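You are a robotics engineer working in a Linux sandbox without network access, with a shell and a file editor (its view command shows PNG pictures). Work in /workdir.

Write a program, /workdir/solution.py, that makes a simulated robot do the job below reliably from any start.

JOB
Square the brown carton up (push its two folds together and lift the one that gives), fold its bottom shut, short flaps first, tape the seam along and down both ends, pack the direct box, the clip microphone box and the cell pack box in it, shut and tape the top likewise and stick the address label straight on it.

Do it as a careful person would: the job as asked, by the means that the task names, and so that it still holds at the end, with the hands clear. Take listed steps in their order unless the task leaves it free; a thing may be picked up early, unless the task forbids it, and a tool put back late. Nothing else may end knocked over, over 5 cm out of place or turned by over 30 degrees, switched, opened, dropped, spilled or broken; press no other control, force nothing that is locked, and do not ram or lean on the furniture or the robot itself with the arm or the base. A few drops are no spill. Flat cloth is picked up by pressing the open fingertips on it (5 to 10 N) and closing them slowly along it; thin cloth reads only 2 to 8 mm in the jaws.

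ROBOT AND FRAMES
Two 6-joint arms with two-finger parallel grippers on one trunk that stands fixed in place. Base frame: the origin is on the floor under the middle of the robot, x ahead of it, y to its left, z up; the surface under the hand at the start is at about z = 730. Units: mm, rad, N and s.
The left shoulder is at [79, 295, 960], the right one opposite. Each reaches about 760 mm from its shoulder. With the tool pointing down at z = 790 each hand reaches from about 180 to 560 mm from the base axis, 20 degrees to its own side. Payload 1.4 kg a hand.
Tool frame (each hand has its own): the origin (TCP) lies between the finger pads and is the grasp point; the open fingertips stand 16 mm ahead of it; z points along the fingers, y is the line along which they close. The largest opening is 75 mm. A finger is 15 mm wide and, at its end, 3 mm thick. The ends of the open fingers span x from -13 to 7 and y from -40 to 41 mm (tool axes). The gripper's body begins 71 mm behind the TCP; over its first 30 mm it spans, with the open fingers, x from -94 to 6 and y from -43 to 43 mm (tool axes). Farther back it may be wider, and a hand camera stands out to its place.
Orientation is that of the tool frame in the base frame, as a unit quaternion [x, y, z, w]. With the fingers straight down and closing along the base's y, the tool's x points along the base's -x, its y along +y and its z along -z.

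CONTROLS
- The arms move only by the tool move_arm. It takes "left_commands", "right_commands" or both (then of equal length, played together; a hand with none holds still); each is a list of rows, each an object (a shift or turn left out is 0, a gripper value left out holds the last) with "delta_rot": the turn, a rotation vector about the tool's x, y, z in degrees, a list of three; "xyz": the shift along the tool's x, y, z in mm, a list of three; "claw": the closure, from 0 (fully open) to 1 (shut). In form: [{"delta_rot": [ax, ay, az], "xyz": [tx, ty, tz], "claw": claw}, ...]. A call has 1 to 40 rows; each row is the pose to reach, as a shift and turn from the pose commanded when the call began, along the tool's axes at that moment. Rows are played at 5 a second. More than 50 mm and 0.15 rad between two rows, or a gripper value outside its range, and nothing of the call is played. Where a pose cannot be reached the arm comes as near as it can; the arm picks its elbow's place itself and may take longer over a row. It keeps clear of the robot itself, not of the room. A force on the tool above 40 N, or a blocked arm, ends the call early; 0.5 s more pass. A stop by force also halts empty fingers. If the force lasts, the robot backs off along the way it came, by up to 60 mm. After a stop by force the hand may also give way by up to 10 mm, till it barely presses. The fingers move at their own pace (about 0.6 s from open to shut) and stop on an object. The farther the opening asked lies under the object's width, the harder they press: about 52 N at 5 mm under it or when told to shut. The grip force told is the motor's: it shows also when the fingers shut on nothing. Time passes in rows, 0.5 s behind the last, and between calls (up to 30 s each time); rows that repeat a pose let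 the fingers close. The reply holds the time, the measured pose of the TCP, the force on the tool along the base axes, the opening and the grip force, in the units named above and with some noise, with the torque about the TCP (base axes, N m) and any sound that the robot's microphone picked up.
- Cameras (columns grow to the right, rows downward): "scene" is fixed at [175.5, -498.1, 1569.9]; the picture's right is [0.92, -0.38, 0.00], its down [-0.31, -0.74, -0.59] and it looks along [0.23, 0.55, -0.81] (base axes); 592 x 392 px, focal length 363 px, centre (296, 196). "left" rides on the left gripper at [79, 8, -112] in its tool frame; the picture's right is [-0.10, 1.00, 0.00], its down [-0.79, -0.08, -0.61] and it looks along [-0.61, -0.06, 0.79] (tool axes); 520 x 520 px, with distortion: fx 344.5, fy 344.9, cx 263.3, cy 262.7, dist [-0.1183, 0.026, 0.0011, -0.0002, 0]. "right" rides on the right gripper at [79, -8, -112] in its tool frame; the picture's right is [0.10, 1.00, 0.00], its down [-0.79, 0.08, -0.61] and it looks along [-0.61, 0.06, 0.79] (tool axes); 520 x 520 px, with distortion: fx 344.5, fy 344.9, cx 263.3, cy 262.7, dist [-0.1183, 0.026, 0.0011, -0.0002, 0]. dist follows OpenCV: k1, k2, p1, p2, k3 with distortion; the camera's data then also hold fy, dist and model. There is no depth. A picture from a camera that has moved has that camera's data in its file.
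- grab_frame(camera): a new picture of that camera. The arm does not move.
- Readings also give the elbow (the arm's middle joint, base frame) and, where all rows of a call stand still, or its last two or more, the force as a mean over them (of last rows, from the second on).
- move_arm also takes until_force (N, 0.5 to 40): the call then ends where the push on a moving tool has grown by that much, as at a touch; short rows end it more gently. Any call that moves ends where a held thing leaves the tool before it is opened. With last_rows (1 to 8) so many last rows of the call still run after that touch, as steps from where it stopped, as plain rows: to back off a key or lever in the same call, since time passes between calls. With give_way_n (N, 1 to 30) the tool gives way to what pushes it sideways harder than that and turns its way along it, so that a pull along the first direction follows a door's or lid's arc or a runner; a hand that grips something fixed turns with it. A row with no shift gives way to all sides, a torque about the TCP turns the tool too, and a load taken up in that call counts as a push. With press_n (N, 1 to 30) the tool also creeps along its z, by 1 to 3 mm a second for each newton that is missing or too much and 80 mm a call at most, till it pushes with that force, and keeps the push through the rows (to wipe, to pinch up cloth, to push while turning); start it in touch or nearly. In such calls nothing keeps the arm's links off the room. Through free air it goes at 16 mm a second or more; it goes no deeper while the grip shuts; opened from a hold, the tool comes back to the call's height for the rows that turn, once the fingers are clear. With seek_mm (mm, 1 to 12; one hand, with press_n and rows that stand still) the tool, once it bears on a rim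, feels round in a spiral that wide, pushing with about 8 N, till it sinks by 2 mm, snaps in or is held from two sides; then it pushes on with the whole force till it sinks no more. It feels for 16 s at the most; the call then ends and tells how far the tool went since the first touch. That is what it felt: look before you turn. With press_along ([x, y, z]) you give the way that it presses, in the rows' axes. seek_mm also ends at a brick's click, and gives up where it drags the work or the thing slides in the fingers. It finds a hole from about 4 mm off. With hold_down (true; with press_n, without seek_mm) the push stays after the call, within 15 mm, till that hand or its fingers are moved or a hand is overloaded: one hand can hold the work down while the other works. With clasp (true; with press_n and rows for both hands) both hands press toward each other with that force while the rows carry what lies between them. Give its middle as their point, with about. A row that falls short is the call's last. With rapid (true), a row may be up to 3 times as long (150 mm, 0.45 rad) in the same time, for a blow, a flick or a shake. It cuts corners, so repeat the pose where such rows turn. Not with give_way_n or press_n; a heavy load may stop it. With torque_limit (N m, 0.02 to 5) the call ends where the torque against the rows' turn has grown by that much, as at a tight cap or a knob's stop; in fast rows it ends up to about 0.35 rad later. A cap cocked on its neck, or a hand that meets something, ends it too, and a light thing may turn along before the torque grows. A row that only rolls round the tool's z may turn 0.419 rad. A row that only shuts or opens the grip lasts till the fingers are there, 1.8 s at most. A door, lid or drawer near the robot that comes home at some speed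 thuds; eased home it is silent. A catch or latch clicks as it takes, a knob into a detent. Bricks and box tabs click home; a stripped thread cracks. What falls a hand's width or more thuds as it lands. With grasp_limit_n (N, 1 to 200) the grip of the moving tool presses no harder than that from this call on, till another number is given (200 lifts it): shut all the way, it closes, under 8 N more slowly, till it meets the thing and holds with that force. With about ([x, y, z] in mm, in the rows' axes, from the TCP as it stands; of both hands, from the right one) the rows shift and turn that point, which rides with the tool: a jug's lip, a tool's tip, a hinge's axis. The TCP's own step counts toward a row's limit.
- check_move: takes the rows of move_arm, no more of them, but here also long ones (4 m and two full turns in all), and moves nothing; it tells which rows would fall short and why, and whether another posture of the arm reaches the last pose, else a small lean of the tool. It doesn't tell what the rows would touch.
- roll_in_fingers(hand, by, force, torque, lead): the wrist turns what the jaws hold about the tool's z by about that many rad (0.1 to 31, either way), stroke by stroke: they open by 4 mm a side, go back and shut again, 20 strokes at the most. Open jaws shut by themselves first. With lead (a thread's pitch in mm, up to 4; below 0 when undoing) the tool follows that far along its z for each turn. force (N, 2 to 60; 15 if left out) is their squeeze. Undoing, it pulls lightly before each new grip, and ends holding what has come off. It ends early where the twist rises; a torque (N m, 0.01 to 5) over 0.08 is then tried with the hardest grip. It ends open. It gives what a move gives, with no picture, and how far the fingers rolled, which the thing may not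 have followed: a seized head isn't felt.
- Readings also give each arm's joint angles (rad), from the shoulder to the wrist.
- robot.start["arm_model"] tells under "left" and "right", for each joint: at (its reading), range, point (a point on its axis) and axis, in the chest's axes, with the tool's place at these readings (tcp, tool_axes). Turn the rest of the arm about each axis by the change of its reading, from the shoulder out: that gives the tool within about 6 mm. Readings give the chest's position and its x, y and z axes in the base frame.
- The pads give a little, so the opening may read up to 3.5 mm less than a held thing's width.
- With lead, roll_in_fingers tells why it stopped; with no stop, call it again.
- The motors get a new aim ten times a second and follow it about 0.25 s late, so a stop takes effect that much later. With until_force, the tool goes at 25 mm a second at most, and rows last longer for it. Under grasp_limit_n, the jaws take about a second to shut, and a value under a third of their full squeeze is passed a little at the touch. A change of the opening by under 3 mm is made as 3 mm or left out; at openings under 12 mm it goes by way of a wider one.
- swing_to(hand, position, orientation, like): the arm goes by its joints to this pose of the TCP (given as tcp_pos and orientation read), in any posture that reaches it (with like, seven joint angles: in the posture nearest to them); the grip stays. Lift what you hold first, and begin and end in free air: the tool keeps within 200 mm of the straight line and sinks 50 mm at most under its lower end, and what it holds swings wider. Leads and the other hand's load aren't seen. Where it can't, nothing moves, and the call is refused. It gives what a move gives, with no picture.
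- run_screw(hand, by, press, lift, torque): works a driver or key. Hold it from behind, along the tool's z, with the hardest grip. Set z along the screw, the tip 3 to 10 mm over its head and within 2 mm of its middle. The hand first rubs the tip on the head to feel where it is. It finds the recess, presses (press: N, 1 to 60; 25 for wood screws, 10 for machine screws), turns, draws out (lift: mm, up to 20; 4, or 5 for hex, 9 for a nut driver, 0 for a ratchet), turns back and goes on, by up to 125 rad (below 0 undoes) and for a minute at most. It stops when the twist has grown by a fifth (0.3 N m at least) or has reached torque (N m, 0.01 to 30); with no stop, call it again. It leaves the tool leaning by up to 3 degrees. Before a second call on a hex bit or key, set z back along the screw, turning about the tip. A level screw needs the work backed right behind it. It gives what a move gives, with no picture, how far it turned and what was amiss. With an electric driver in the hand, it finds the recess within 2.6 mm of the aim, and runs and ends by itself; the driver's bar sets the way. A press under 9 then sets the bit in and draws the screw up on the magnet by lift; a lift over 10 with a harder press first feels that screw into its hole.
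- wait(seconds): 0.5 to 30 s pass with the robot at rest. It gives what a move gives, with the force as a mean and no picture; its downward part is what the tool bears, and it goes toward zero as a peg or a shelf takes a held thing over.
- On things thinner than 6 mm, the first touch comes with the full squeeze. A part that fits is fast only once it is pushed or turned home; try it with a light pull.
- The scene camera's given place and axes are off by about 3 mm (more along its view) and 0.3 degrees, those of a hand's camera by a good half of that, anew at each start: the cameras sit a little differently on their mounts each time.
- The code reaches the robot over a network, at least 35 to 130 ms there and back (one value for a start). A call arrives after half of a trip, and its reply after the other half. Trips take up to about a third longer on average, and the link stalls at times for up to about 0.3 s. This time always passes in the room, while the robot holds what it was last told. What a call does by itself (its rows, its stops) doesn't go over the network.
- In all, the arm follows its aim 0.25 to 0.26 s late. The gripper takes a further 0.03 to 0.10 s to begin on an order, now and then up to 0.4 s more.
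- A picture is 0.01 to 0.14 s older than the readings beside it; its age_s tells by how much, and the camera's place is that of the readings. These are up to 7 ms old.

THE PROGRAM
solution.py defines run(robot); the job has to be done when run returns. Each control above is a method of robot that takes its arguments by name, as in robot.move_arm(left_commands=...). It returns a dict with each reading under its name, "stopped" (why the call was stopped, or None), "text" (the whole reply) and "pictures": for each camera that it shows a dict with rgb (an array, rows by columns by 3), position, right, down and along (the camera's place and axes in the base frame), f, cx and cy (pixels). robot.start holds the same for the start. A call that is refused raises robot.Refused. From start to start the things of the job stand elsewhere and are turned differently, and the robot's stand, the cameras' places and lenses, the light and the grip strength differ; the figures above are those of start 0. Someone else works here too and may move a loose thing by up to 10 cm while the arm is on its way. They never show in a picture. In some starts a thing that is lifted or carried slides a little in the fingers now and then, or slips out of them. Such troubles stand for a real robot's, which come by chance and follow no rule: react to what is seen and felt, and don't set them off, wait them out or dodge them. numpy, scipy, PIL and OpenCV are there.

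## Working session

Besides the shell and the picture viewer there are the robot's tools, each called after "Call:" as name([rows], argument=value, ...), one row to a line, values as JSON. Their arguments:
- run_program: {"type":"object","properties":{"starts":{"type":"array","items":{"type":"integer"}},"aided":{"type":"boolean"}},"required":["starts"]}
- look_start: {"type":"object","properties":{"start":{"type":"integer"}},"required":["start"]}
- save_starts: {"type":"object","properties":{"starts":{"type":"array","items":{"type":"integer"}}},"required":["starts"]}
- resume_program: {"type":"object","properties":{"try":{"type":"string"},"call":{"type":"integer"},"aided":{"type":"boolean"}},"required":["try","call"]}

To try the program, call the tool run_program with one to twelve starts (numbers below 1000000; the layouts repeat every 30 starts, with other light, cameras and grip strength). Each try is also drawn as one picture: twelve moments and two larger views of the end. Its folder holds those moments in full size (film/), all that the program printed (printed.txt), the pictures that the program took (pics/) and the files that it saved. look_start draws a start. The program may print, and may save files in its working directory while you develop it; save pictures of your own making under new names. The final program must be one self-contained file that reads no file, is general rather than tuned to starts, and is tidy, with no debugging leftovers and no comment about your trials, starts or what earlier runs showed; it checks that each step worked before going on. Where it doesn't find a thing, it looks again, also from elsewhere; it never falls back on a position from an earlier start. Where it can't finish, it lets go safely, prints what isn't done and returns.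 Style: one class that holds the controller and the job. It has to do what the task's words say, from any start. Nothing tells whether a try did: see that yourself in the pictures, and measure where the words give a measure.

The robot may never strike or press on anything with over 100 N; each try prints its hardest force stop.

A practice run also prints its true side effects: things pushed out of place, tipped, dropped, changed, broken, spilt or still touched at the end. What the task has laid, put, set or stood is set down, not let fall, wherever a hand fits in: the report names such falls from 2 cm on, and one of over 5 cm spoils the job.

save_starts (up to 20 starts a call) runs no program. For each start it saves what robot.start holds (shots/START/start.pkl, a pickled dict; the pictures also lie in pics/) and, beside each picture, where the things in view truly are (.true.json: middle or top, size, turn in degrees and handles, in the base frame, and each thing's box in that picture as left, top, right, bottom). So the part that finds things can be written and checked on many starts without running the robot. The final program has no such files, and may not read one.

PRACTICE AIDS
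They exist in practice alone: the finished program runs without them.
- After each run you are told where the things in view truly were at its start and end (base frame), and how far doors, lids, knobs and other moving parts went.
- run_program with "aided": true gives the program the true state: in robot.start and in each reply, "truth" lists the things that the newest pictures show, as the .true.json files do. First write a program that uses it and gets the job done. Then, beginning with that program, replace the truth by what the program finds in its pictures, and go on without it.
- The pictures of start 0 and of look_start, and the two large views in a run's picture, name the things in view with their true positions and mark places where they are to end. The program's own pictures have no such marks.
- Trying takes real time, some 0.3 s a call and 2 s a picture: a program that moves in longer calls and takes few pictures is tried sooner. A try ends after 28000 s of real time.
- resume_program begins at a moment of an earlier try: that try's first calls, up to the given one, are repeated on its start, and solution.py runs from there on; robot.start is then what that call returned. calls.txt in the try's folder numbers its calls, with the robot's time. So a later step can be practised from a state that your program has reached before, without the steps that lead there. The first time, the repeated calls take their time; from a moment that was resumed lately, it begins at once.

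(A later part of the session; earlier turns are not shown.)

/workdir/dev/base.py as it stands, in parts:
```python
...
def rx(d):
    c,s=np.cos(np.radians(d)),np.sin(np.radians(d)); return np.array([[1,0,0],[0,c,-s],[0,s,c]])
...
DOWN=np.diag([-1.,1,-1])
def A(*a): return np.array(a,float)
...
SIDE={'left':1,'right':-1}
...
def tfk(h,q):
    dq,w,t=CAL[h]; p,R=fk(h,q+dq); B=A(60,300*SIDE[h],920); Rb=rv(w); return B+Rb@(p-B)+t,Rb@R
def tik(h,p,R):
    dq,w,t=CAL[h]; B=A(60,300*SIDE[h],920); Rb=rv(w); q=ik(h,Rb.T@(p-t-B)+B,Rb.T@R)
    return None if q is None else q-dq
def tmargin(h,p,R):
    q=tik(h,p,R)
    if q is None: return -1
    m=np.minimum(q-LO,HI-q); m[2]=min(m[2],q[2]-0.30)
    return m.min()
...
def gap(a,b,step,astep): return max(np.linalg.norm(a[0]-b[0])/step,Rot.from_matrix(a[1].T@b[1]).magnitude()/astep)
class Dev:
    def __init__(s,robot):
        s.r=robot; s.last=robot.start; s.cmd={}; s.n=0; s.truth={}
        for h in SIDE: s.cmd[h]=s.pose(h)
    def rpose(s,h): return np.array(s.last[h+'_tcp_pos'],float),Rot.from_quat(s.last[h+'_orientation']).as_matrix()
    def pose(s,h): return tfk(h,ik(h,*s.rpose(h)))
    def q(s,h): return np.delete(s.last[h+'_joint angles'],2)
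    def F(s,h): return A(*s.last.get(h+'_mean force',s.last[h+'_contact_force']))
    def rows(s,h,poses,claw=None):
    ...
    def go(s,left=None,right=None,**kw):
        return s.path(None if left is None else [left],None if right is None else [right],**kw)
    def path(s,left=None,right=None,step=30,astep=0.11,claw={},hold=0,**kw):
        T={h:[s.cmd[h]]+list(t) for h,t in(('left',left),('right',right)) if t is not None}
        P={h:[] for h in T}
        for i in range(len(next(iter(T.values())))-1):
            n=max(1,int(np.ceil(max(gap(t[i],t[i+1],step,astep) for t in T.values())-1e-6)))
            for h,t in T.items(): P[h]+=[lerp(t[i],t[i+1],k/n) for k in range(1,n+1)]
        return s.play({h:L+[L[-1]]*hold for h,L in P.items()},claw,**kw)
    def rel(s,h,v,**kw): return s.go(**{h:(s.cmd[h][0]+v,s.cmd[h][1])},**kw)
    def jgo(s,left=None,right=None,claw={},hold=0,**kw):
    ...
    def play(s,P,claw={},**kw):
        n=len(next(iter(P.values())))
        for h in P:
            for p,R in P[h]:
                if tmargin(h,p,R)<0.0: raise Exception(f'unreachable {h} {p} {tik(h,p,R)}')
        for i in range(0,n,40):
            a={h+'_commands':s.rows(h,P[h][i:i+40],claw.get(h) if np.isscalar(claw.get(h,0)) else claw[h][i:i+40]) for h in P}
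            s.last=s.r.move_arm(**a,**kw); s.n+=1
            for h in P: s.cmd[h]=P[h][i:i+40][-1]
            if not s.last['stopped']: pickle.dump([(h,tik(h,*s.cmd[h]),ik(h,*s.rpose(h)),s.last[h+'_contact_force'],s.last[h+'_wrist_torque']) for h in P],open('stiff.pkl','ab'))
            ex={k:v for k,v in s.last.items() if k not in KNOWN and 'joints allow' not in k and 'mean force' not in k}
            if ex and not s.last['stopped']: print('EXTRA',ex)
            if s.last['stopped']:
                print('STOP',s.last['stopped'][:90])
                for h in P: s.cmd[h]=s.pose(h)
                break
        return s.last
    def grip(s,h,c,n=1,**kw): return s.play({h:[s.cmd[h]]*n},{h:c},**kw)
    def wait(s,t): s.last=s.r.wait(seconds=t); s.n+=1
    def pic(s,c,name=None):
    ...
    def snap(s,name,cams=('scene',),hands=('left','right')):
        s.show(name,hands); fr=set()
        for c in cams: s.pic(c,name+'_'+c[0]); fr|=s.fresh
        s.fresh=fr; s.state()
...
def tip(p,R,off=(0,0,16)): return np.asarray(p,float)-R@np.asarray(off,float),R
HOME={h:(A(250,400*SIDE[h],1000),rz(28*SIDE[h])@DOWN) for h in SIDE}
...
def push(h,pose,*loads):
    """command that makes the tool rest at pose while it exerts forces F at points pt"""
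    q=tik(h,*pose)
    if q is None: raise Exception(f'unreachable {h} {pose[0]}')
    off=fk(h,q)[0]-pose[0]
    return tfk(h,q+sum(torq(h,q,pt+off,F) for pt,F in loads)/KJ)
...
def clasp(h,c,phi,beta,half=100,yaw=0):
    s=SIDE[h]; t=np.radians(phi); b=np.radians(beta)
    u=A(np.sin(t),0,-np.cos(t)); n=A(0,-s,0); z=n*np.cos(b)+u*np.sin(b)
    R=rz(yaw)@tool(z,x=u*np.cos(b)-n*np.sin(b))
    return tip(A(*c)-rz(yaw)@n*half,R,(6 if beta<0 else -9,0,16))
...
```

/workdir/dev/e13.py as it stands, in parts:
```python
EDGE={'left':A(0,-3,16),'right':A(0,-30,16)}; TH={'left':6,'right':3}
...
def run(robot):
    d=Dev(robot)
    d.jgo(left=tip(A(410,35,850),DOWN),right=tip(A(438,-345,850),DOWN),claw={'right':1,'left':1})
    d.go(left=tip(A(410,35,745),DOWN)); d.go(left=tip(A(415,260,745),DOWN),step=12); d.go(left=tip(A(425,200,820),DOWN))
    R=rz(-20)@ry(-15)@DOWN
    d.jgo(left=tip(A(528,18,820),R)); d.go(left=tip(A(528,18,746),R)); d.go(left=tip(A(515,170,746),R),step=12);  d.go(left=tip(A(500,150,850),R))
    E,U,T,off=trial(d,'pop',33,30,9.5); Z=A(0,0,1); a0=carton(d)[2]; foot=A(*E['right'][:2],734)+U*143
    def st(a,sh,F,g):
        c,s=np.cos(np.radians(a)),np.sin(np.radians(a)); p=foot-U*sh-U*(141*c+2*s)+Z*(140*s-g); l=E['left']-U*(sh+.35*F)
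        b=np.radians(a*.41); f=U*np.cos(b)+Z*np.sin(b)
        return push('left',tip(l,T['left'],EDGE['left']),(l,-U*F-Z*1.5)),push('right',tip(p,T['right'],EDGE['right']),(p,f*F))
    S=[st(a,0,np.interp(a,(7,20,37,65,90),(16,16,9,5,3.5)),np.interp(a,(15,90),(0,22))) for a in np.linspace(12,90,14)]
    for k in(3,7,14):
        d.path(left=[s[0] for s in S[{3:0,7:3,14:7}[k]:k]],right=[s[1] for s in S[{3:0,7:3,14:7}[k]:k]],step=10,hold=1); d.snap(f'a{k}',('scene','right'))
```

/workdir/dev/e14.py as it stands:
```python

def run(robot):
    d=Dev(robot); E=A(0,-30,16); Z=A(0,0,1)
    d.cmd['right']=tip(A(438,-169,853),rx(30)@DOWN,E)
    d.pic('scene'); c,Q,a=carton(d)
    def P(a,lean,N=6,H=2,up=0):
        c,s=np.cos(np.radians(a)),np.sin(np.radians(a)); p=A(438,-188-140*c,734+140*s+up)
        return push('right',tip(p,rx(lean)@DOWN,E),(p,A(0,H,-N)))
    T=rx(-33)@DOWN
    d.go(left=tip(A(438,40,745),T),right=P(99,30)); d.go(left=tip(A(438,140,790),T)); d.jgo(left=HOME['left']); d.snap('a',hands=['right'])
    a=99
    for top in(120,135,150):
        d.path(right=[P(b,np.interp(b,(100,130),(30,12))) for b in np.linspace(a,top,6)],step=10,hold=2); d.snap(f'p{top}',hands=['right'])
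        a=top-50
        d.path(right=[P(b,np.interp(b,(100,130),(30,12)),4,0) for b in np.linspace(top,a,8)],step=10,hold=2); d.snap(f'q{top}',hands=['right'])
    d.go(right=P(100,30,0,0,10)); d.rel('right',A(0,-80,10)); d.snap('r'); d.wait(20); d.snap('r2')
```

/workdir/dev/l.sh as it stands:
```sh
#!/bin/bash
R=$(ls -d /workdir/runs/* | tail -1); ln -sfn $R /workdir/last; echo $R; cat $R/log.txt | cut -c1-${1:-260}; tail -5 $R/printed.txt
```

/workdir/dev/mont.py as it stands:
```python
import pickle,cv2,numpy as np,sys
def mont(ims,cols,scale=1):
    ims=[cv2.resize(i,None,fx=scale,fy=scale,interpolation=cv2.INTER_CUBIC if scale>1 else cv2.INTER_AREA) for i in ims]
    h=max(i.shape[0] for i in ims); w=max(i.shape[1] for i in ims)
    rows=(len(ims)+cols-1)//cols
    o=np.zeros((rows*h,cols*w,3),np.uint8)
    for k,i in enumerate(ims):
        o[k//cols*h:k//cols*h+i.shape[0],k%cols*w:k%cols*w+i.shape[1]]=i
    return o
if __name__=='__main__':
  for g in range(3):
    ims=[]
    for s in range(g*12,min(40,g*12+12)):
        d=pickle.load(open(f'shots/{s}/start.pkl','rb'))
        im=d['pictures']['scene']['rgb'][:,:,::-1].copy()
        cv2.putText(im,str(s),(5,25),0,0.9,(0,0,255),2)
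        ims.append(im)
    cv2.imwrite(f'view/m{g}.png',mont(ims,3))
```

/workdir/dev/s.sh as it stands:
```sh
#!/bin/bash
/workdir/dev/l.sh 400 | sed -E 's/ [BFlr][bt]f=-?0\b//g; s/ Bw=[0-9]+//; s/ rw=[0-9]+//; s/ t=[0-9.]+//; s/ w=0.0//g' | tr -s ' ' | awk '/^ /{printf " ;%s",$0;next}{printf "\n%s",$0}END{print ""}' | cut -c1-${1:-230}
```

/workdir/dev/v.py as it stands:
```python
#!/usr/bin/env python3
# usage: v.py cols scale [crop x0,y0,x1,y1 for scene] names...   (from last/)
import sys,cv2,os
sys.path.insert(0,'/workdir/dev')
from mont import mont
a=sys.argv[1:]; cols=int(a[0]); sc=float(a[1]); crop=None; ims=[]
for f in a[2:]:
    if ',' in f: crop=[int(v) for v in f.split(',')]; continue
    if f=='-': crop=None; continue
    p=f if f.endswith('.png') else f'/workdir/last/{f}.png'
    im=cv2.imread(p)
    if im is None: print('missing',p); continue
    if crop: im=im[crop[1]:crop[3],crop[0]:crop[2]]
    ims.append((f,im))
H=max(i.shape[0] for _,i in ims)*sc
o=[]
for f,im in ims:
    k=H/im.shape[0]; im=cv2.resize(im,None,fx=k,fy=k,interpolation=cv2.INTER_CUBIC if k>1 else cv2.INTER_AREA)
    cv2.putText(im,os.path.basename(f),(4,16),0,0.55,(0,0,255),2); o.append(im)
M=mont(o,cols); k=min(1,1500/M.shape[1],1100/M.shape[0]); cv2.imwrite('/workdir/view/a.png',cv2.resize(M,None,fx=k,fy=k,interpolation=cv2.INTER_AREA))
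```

```bash
cd /workdir; python3 - <<'EOF'
s=open('dev/base.py').read()
s=s.replace("        for h in SIDE: s.cmd[h]=s.pose(h)\n    def rpose","        for h in SIDE: s.cmd[h]=s.pose(h)\n        if RESUME: s.cmd={h:tfk(h,A(*RESUME[h])) for h in SIDE}\n    def rpose")
s=s.replace("                for h in P: s.cmd[h]=s.pose(h)\n                break\n        return s.last","                for h in P: s.cmd[h]=s.pose(h)\n            open('cmd.txt','a').write(json.dumps([s.last['t'],{h:tik(h,*s.cmd[h]).tolist() for h in SIDE}])+'\\n')\n            if s.last['stopped']: break\n        return s.last")
s=s.replace("class Dev:","RESUME=None\nclass Dev:")
open('dev/base.py','w').write(s)
EOF
cat > dev/mk.py <<'EOF'
#!/usr/bin/env python3
# mk.py eN [run call]: builds solution.py; embeds the commanded pose of that moment
import sys,json,glob,os
s=open('/workdir/dev/base.py').read()
if len(sys.argv)>2:
    R=glob.glob(f'/workdir/runs/{int(sys.argv[2]):03d}_*')[0]
    t={int(l.split()[0]):float(l.split()[1]) for l in open(R+'/calls.txt') if l.split()[0].isdigit()}[int(sys.argv[3])]
    L=[json.loads(l) for l in open(R+'/cmd.txt')]; e=[x for x in L if x[0]<=t+.11][-1]; print(R,t,e[0])
    s=s.replace('RESUME=None','RESUME='+json.dumps(e[1]))
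open('/workdir/solution.py','w').write(s+open(f'/workdir/dev/{sys.argv[1]}.py').read())
EOF
chmod +x dev/mk.py
python3 - <<'EOF'
s=open('/workdir/dev/e13.py').read()
s=s.replace("np.interp(a,(15,90),(0,22))","np.interp(a,(15,90),(0,3))")
s+='''    def P(a,lean,N=6,H=2,up=0):
        c,s=np.cos(np.radians(a)),np.sin(np.radians(a)); p=foot-U*(140*c+2)+Z*(140*s+up)
        return push('right',tip(p,rx(lean)@DOWN,EDGE['right']),(p,U*H-Z*N))
    T=rx(-33)@DOWN
    d.go(right=P(95,30))
    d.go(left=tip(A(438,40,745),T)); d.go(left=tip(A(438,140,790),T)); d.jgo(left=HOME['left']); d.snap('a',hands=['right'])
    a=95
    for top in(135,150):
        d.path(right=[P(b,np.interp(b,(100,130),(30,12))) for b in np.linspace(a,top,6)],step=10,hold=2); d.snap(f'p{top}',hands=['right'])
        a=top-58
        d.path(right=[P(b,np.interp(b,(100,130),(30,12)),4,0) for b in np.linspace(top,a,8)],step=10,hold=2); d.snap(f'q{top}',hands=['right'])
    d.go(right=P(a,30,0,0,10)); d.rel('right',A(0,-80,10)); d.snap('r'); d.wait(20); d.snap('r2')
'''
open('/workdir/dev/e14.py','w').write(s)
EOF
dev/mk.py e14
```

```text
(no output)
```

Call:
run_program(starts=[16], aided=true)

```text
start 16: the program ran to its end; ended at 93 s after 55 calls; force stops 0; side effects: none; picture: runs/034_start16/film.png
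truly, at the start (base frame, mm): brown carton middle [438.0, -86.0, 732.0], turned -90.0 degrees; direct box middle [439.0, 210.0, 748.0], turned 133.0 degrees; brown carton inside top [393.0, -86.0, 803.0], turned -90.0 degrees; clip microphone box middle [405.0, 83.0, 746.0], turned -1.0 degrees; cell pack box middle [526.0, 56.0, 745.0], turned -176.0 degrees; address label middle [621.0, 104.0, 805.0], turned -90.0 degrees; brown carton front bottom flap middle [352.0, -86.0, 732.0], turned to 0.0 degrees (shut 90.0, open 0.0); brown carton left bottom flap middle [356.0, -56.0, 738.0], turned to 0.0 degrees (shut 90.0, open 0.0); brown carton back bottom flap middle [352.0, -226.0, 741.0], turned to 0.0 degrees (shut 90.0, open 0.0); brown carton left wall middle [438.0, -56.0, 738.0], turned to 2.0 degrees (shut 90.0, open 0.0); brown carton back wall middle [438.0, -226.0, 741.0], turned to 178.0 degrees (shut 90.0, open 0.0); brown carton left top flap middle [520.0, -56.0, 738.0], turned to 0.0 degrees (shut 90.0, open 0.0); brown carton front top flap middle [524.0, -86.0, 732.0], turned to 0.0 degrees (shut 90.0, open 0.0); brown carton back top flap middle [524.0, -226.0, 741.0], turned to 0.0 degrees (shut 90.0, open 0.0); blue tape gun middle [462.0, -472.0, 759.0], turned 10.0 degrees; label feeder middle [659.0, 104.0, 767.0], turned -90.0 degrees
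truly, at the end (base frame, mm): brown carton middle [438.0, -87.0, 732.0], turned -90.0 degrees; direct box middle [476.0, 301.0, 748.0], turned 141.0 degrees; brown carton inside top [394.0, -87.0, 803.0], turned -90.0 degrees; clip microphone box middle [429.0, 279.0, 746.0], turned -39.0 degrees; cell pack box middle [551.0, 170.0, 745.0], turned 134.0 degrees; address label middle [621.0, 104.0, 805.0], turned -90.0 degrees; brown carton right wall middle [438.0, -190.0, 804.0], turned to 89.1 degrees (shut 90.0, open 0.0); brown carton right top flap middle [520.0, -191.0, 803.0], turned to -0.0 degrees (shut 90.0, open 0.0); brown carton right bottom flap middle [355.0, -190.0, 803.0], turned to -0.0 degrees (shut 90.0, open 0.0); brown carton back wall middle [438.0, -89.0, 875.0], turned to 90.9 degrees (shut 90.0, open 0.0); brown carton back top flap middle [525.0, -90.0, 875.0], turned to 0.0 degrees (shut 90.0, open 0.0); brown carton back bottom flap middle [352.0, -89.0, 875.0], turned to 0.0 degrees (shut 90.0, open 0.0); brown carton front top flap middle [525.0, -88.0, 732.0], turned to 0.0 degrees (shut 90.0, open 0.0); brown carton front bottom flap middle [352.0, -87.0, 732.0], turned to 0.0 degrees (shut 90.0, open 0.0); brown carton left wall middle [439.0, 14.0, 804.0], turned to 89.1 degrees (shut 90.0, open 0.0); blue tape gun middle [462.0, -472.0, 759.0], turned 10.0 degrees
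truly, parts that move: brown carton front bottom flap turns from 90 (shut) to 0 (open) degrees: 0 at the start, 0 to 0 on the way, 0 at the end; brown carton left bottom flap turns from 90 (shut) to 0 (open) degrees: 0 at the start, 0 to 0 on the way, 0 at the end; brown carton back bottom flap turns from 90 (shut) to 0 (open) degrees: 0 at the start, 0 to 0 on the way, 0 at the end; brown carton left wall turns from 90 (shut) to 0 (open) degrees: 2 at the start, 2 to 135 on the way, 89.1 at the end; brown carton back wall turns from 90 (shut) to 0 (open) degrees: 178 at the start, 45 to 178 on the way, 90.9 at the end; brown carton left top flap turns from 90 (shut) to 0 (open) degrees: 0 at the start, 0 to 0 on the way, 0 at the end; brown carton front top flap turns from 90 (shut) to 0 (open) degrees: 0 at the start, 0 to 0 on the way, 0 at the end; brown carton back top flap turns from 90 (shut) to 0 (open) degrees: 0 at the start, 0 to 0 on the way, 0 at the end
```

```bash
cd /workdir; dev/s.sh; tail -2 last/calls.txt
```

```text
/workdir/runs/034_start16
pop z0 727.1 729.2 dy-7.5 h 2.7 8.3>8.1 | F2 a2.0 r-2 l-0 | F7 a2.0 r-1 l-0 | F10 a2.7 r-0 l-1 | F15 a6.5 r3 l-5
a3 n=29 | l p=[439 16 743] e=[ -4 30 -18] er=8.6 F=[ 0 14 4] | r p=[ 435 -291 822] e=[ 3 -34 -21] er=11.5 F=[ -1 -14 3] w=61.0 ; lw=25 C[ 437 -151 764.] U[0.02 1 0 ] H[ 1 -0.02 0 ]
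a7 n=32 | l p=[439 18 742] e=[-1 14 -7] er=4.0 F=[2 7 2] | r p=[ 436 -256 870] e=[ 1 -15 -7] er=5.1 F=[ 2 -7 4] w=60.6 ; lw=51 C[ 437 -132 788.] U[0.02 1 0.01] H[ 1 -0.02 -0 ]
a14 n=35 | l p=[439 19 742] e=[ 1 6 -2] er=1.1 F=[-1 3 1] | r p=[ 438 -161 903] e=[ 0 -3 -2] er=1.3 F=[-0 -1 1] w=60.3 ; lw=94 C[438 -85 805.] U[0.02 1 0.01] H[ 1 -0.02 -0.01]
a n=41 | r p=[ 438 -154 901] e=[0 1 4] er=0.5 F=[ 2 -0 4] w=60.2 ; lw=96 C[438 -82 803.] U[0.01 1 0 ] H[ 1 -0.01 0 ]
p135 n=43 | r p=[437 -60 854] e=[-2 -4 3] er=0.8 F=[-3 -3 5] w=60.3 ; lw=135 C[439 -38 783.] U[ 0.01 1 -0 ] H[ 1 -0.01 0 ]
q135 n=45 | r p=[ 436 -199 898] e=[-2 3 4] er=1.1 F=[-2 -0 3] w=60.2 ; lw=78 C[ 438 -102 802.] U[0.01 1 0 ] H[ 1 -0.01 -0 ]
p150 n=47 | r p=[433 -57 841] e=[ -6 -23 19] er=5.7 F=[ 1 -9 36] w=60.6 ; lw=135 C[439 -38 783.] U[ 0.01 1 -0 ] H[ 1 -0.01 0 ]
q150 n=49 | r p=[ 436 -161 902] e=[-2 4 3] er=1.3 F=[2 1 5] w=60.1 ; lw=94 C[438 -83 803.] U[ 0.01 1 -0 ] H[ 1 -0.01 0 ]
r n=52 | l p=[251 400 999] e=[ 1 -0 -1] er=0.2 F=[-0 -1 -1] | r p=[ 439 -241 922] e=[ 1 1 -1] er=0.3 F=[-4 0 -0] w=60.3 ; lw=89 C[438 -89 804.] U[0.01 1 0 ] H[ 1 -0.01 -0 ]
r2 n=54 | l p=[251 400 999] e=[ 1 -0 -1] er=0.2 F=[-0 -0 -0] | r p=[ 439 -241 922] e=[ 1 0 -1] er=0.3 F=[-1 0 0] w=60.3 ; lw=89 C[438 -89 804.] U[0.01 1 0 ] H[ 1 -0.01 -0 ]
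54 92.7 s wait
55 92.8 s grab_frame
```

```bash
cd /workdir
ls runs/004_start16/*.png runs/005_start16/*.png runs/008_start16/*.png runs/009_start16/*.png runs/01[0-2]_start16/*.png | sed 's/runs.//' | tr '\n' ' ' | cut -c1-2500; ls view
```

```text
004_start16/a1.png 004_start16/a2.png 004_start16/a3.png 004_start16/a4.png 004_start16/a5.png 004_start16/a6.png 004_start16/a7.png 004_start16/a8.png 004_start16/a9.png 004_start16/film.png 005_start16/film.png 005_start16/g2.png 005_start16/g4.png 005_start16/g5.png 005_start16/left0.png 005_start16/left1.png 005_start16/left10.png 005_start16/left11.png 005_start16/left12.png 005_start16/left13.png 005_start16/left2.png 005_start16/left3.png 005_start16/left4.png 005_start16/left5.png 005_start16/left6.png 005_start16/left7.png 005_start16/left8.png 005_start16/left9.png 005_start16/right0.png 005_start16/right1.png 005_start16/right10.png 005_start16/right11.png 005_start16/right12.png 005_start16/right13.png 005_start16/right2.png 005_start16/right3.png 005_start16/right4.png 005_start16/right5.png 005_start16/right6.png 005_start16/right7.png 005_start16/right8.png 005_start16/right9.png 005_start16/scene.png 008_start16/film.png 008_start16/g0_r.png 008_start16/g1_r.png 008_start16/g1_s.png 008_start16/g2_r.png 008_start16/g2_s.png 008_start16/g3_s.png 008_start16/g4_l.png 008_start16/g4_r.png 008_start16/g4_s.png 008_start16/g5_l.png 009_start16/film.png 009_start16/t0_l.png 009_start16/t0_s.png 009_start16/t1_l.png 009_start16/t1_s.png 009_start16/t2_l.png 009_start16/t2_s.png 009_start16/t3_l.png 009_start16/t3_s.png 009_start16/t4_l.png 009_start16/t4_s.png 009_start16/t5_l.png 009_start16/t5_s.png 009_start16/t6_l.png 009_start16/t6_s.png 009_start16/t7_l.png 009_start16/t7_s.png 009_start16/t8_l.png 009_start16/t8_s.png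 010_start16/c0_l.png 010_start16/c1_l.png 010_start16/c2_l.png 010_start16/d0_l.png 010_start16/d1_l.png 010_start16/d2_l.png 010_start16/film.png 011_start16/d0_l.png 011_start16/d1_l.png 011_start16/d2_l.png 011_start16/f0_l.png 011_start16/f0_s.png 011_start16/f1_l.png 011_start16/f1_s.png 011_start16/f2_l.png 011_start16/f2_s.png 011_start16/f3_l.png 011_start16/f3_s.png 011_start16/f4_l.png 011_start16/f4_s.png 011_start16/f5_l.png 011_start16/f5_s.png 011_start16/film.png 012_start16/c0_l.png 012_start16/c1_l.png 012_start16/d0_l.png 012_start16/d1_l.png 012_start16/film.png 
a.png
b.png
m0.png
m1.png
m2.png
```

```bash
cd /workdir; dev/v.py 3 1 runs/005_start16/g2.png runs/005_start16/g4.png runs/005_start16/g5.png runs/008_start16/g5_l.png runs/009_start16/t3_l.png runs/010_start16/c1_l.png
```

```text
(no output)
```

View /workdir/view/a.png

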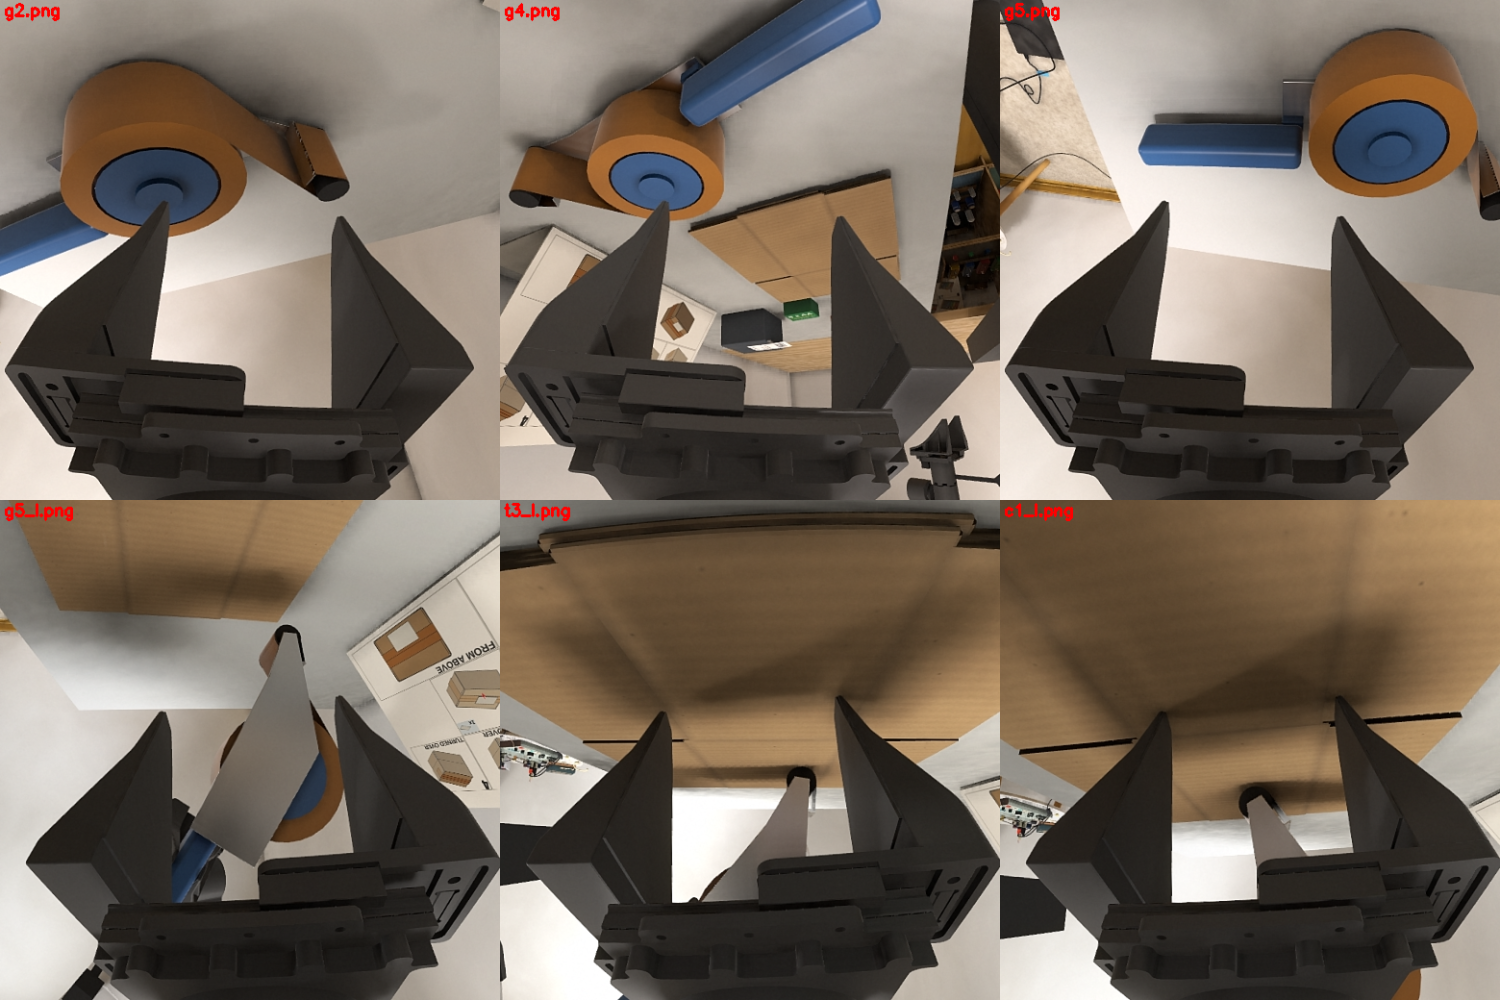

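```bash
cd /workdir; cat > /tmp/k.py <<'EOF'
import sys; sys.path.insert(0,'/workdir/dev')
from base import *
for cx,cy in((400,-90),(440,-90),(480,-90),(440,0),(480,0),(440,-150)):
  for beta in(25,35):
    o=f'{cx},{cy} b{beta}: '
    for p0 in(90,80,70,60,50):
        m=[min(tmargin(h,*clasp(h,(cx,cy,z),p0-90*t,beta)) for t,z in((0,804),(0,851),(.25,880),(.5,885),(.75,880),(1,851),(1,781))) for h in SIDE]
        o+=f' p{p0} {m[0]:.2f}/{m[1]:.2f}'
    print(o)
EOF
python3 /tmp/k.py
```

```text
400,-90 b25:  p90 -0.68/-0.93 p80 -0.53/-0.55 p70 -0.35/-0.08 p60 -0.15/0.15 p50 0.07/-0.02
400,-90 b35:  p90 -0.71/-1.08 p80 -0.53/-0.80 p70 -0.31/-0.42 p60 -0.06/0.05 p50 0.21/-0.02
440,-90 b25:  p90 -0.52/-0.73 p80 -0.37/-0.37 p70 -0.19/0.04 p60 0.01/0.04 p50 0.22/-0.17
440,-90 b35:  p90 -0.56/-0.86 p80 -0.38/-0.57 p70 -0.16/-0.20 p60 0.08/0.06 p50 0.34/-0.18
480,-90 b25:  p90 -0.37/-0.55 p80 -0.22/-0.22 p70 -0.04/0.11 p60 0.15/-0.13 p50 0.32/-0.42
480,-90 b35:  p90 -0.42/-0.66 p80 -0.24/-0.38 p70 -0.02/-0.03 p60 0.21/-0.13 p50 -1.00/-1.00
440,0 b25:  p90 -0.66/-0.71 p80 -0.47/-0.53 p70 -0.23/-0.29 p60 0.03/-0.03 p50 0.20/0.24
440,0 b35:  p90 -0.75/-0.80 p80 -0.54/-0.60 p70 -0.28/-0.34 p60 0.03/-0.03 p50 0.04/0.09
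480,0 b25:  p90 -0.48/-0.54 p80 -0.29/-0.34 p70 -0.06/-0.11 p60 0.20/0.14 p50 -0.04/0.02
480,0 b35:  p90 -0.57/-0.62 p80 -0.36/-0.41 p70 -0.10/-0.15 p60 0.12/0.14 p50 -1.00/-0.23
440,-150 b25:  p90 -0.38/-0.69 p80 -0.25/-0.45 p70 -0.09/-0.43 p60 0.08/-0.46 p50 0.27/-0.42
440,-150 b35:  p90 -0.40/-0.80 p80 -0.23/-0.31 p70 -0.03/0.03 p60 0.18/-0.13 p50 0.41/-0.35
```

```bash
cd /workdir; cat > /tmp/k.py <<'EOF'
import sys; sys.path.insert(0,'/workdir/dev')
from base import *
for cx,cy in((400,-90),(440,-90),(480,-90),(520,-90),(440,0),(480,0)):
  print(cx,cy)
  for h in SIDE:
    for p0 in(90,70,50,30):
        o=f'  {h[0]} p{p0}: '
        for t,z in((0,804),(0,851),(.33,885),(.66,885),(1,851),(1,804),(1,781)):
            m,b=max((tmargin(h,*clasp(h,(cx,cy,z),p0-90*t,b)),b) for b in range(-30,36,5))
            o+=f' {m:.2f}@{b}'
        if '-0.' not in o and '-1.' not in o: print(o)
EOF
python3 /tmp/k.py
```

```text
400 -90
  l p50:  0.21@35 0.42@35 0.77@35 0.66@35 0.44@35 0.44@35 0.44@35
  l p30:  0.58@35 0.60@35 0.74@35 0.51@35 0.22@5 0.27@30 0.27@30
  r p70:  0.10@20 0.16@25 0.39@35 0.38@35 0.39@35 0.41@35 0.41@35
440 -90
  l p50:  0.34@35 0.54@35 0.86@35 0.64@35 0.38@30 0.45@35 0.45@35
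  l p30:  0.74@35 0.76@35 0.71@35 0.51@35 0.19@5 0.22@25 0.22@25
  r p70:  0.14@20 0.24@25 0.40@35 0.40@35 0.29@35 0.42@35 0.42@35
480 -90
  l p50:  0.46@35 0.64@35 0.83@35 0.63@35 0.32@25 0.38@30 0.38@30
  l p30:  0.90@35 0.89@35 0.70@35 0.44@30 0.18@0 0.17@5 0.17@5
  r p70:  0.16@25 0.26@25 0.42@35 0.41@35 0.15@35 0.28@35 0.34@35
520 -90
  l p70:  0.11@35 0.25@35 0.90@35 0.74@35 0.49@30 0.56@35 0.56@35
  l p50:  0.59@35 0.74@35 0.80@35 0.62@35 0.25@20 0.25@20 0.25@20
  l p30:  0.86@35 0.86@35 0.68@35 0.37@25 0.22@0 0.22@0 0.22@0
440 0
  l p50:  0.35@35 0.48@25 0.70@35 0.59@35 0.28@20 0.31@25 0.36@25
  l p30:  0.63@30 0.66@35 0.63@35 0.38@25 0.04@5 0.10@10 0.11@10
  r p50:  0.30@35 0.46@25 0.66@35 0.54@35 0.24@20 0.31@25 0.32@30
  r p30:  0.60@35 0.64@35 0.58@35 0.34@30 0.03@10 0.06@10 0.06@10
480 0
  l p70:  0.02@10 0.14@10 0.73@35 0.66@35 0.48@30 0.56@35 0.56@35
  l p50:  0.50@35 0.62@30 0.69@35 0.59@35 0.19@15 0.21@15 0.21@20
  l p30:  0.73@35 0.72@35 0.62@35 0.29@20 0.04@5 0.04@5 0.04@5
  r p50:  0.45@35 0.59@30 0.64@35 0.54@35 0.16@15 0.22@20 0.24@20
```

```bash
cd /workdir && ls . dev runs | head -120
```

```text
.:
dev
last
pics
runs
shots
solution.py
start0
view

dev:
base.py
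cal.pkl
cal.txt
camerr.py
e1.py
e10.py
e11.py
e12.py
e13.py
e14.py
e2.py
e3.py
e4.py
e5.py
e6.py
e7.py
e8.py
e9.py
fitcal.py
fitmodel.py
fitmodel2.py
fitmodel3.py
gmask.pkl
k1.py
k2.py
k3.py
kin0.py
l.sh
layouts.pkl
m.py
mk.py
mont.py
ortho.py
plotlay.py
s.sh
stiff.py
summ.py
summ2.py
v.py

runs:
002_start1
004_start16
005_start16
005_start46
006_start25
006_start28
007_start16
008_start16
009_start16
010_start16
011_start16
012_start16
013_start16
014_start16
015_start16
016_start16
017_start16
018_start16
019_start16
020_start16
021_start16
022_start16
023_start16
024_start16
025_start16
026_start16
027_start16
028_start16
029_start16
030_start16
031_start16
032_start16
033_start16
034_start16
```

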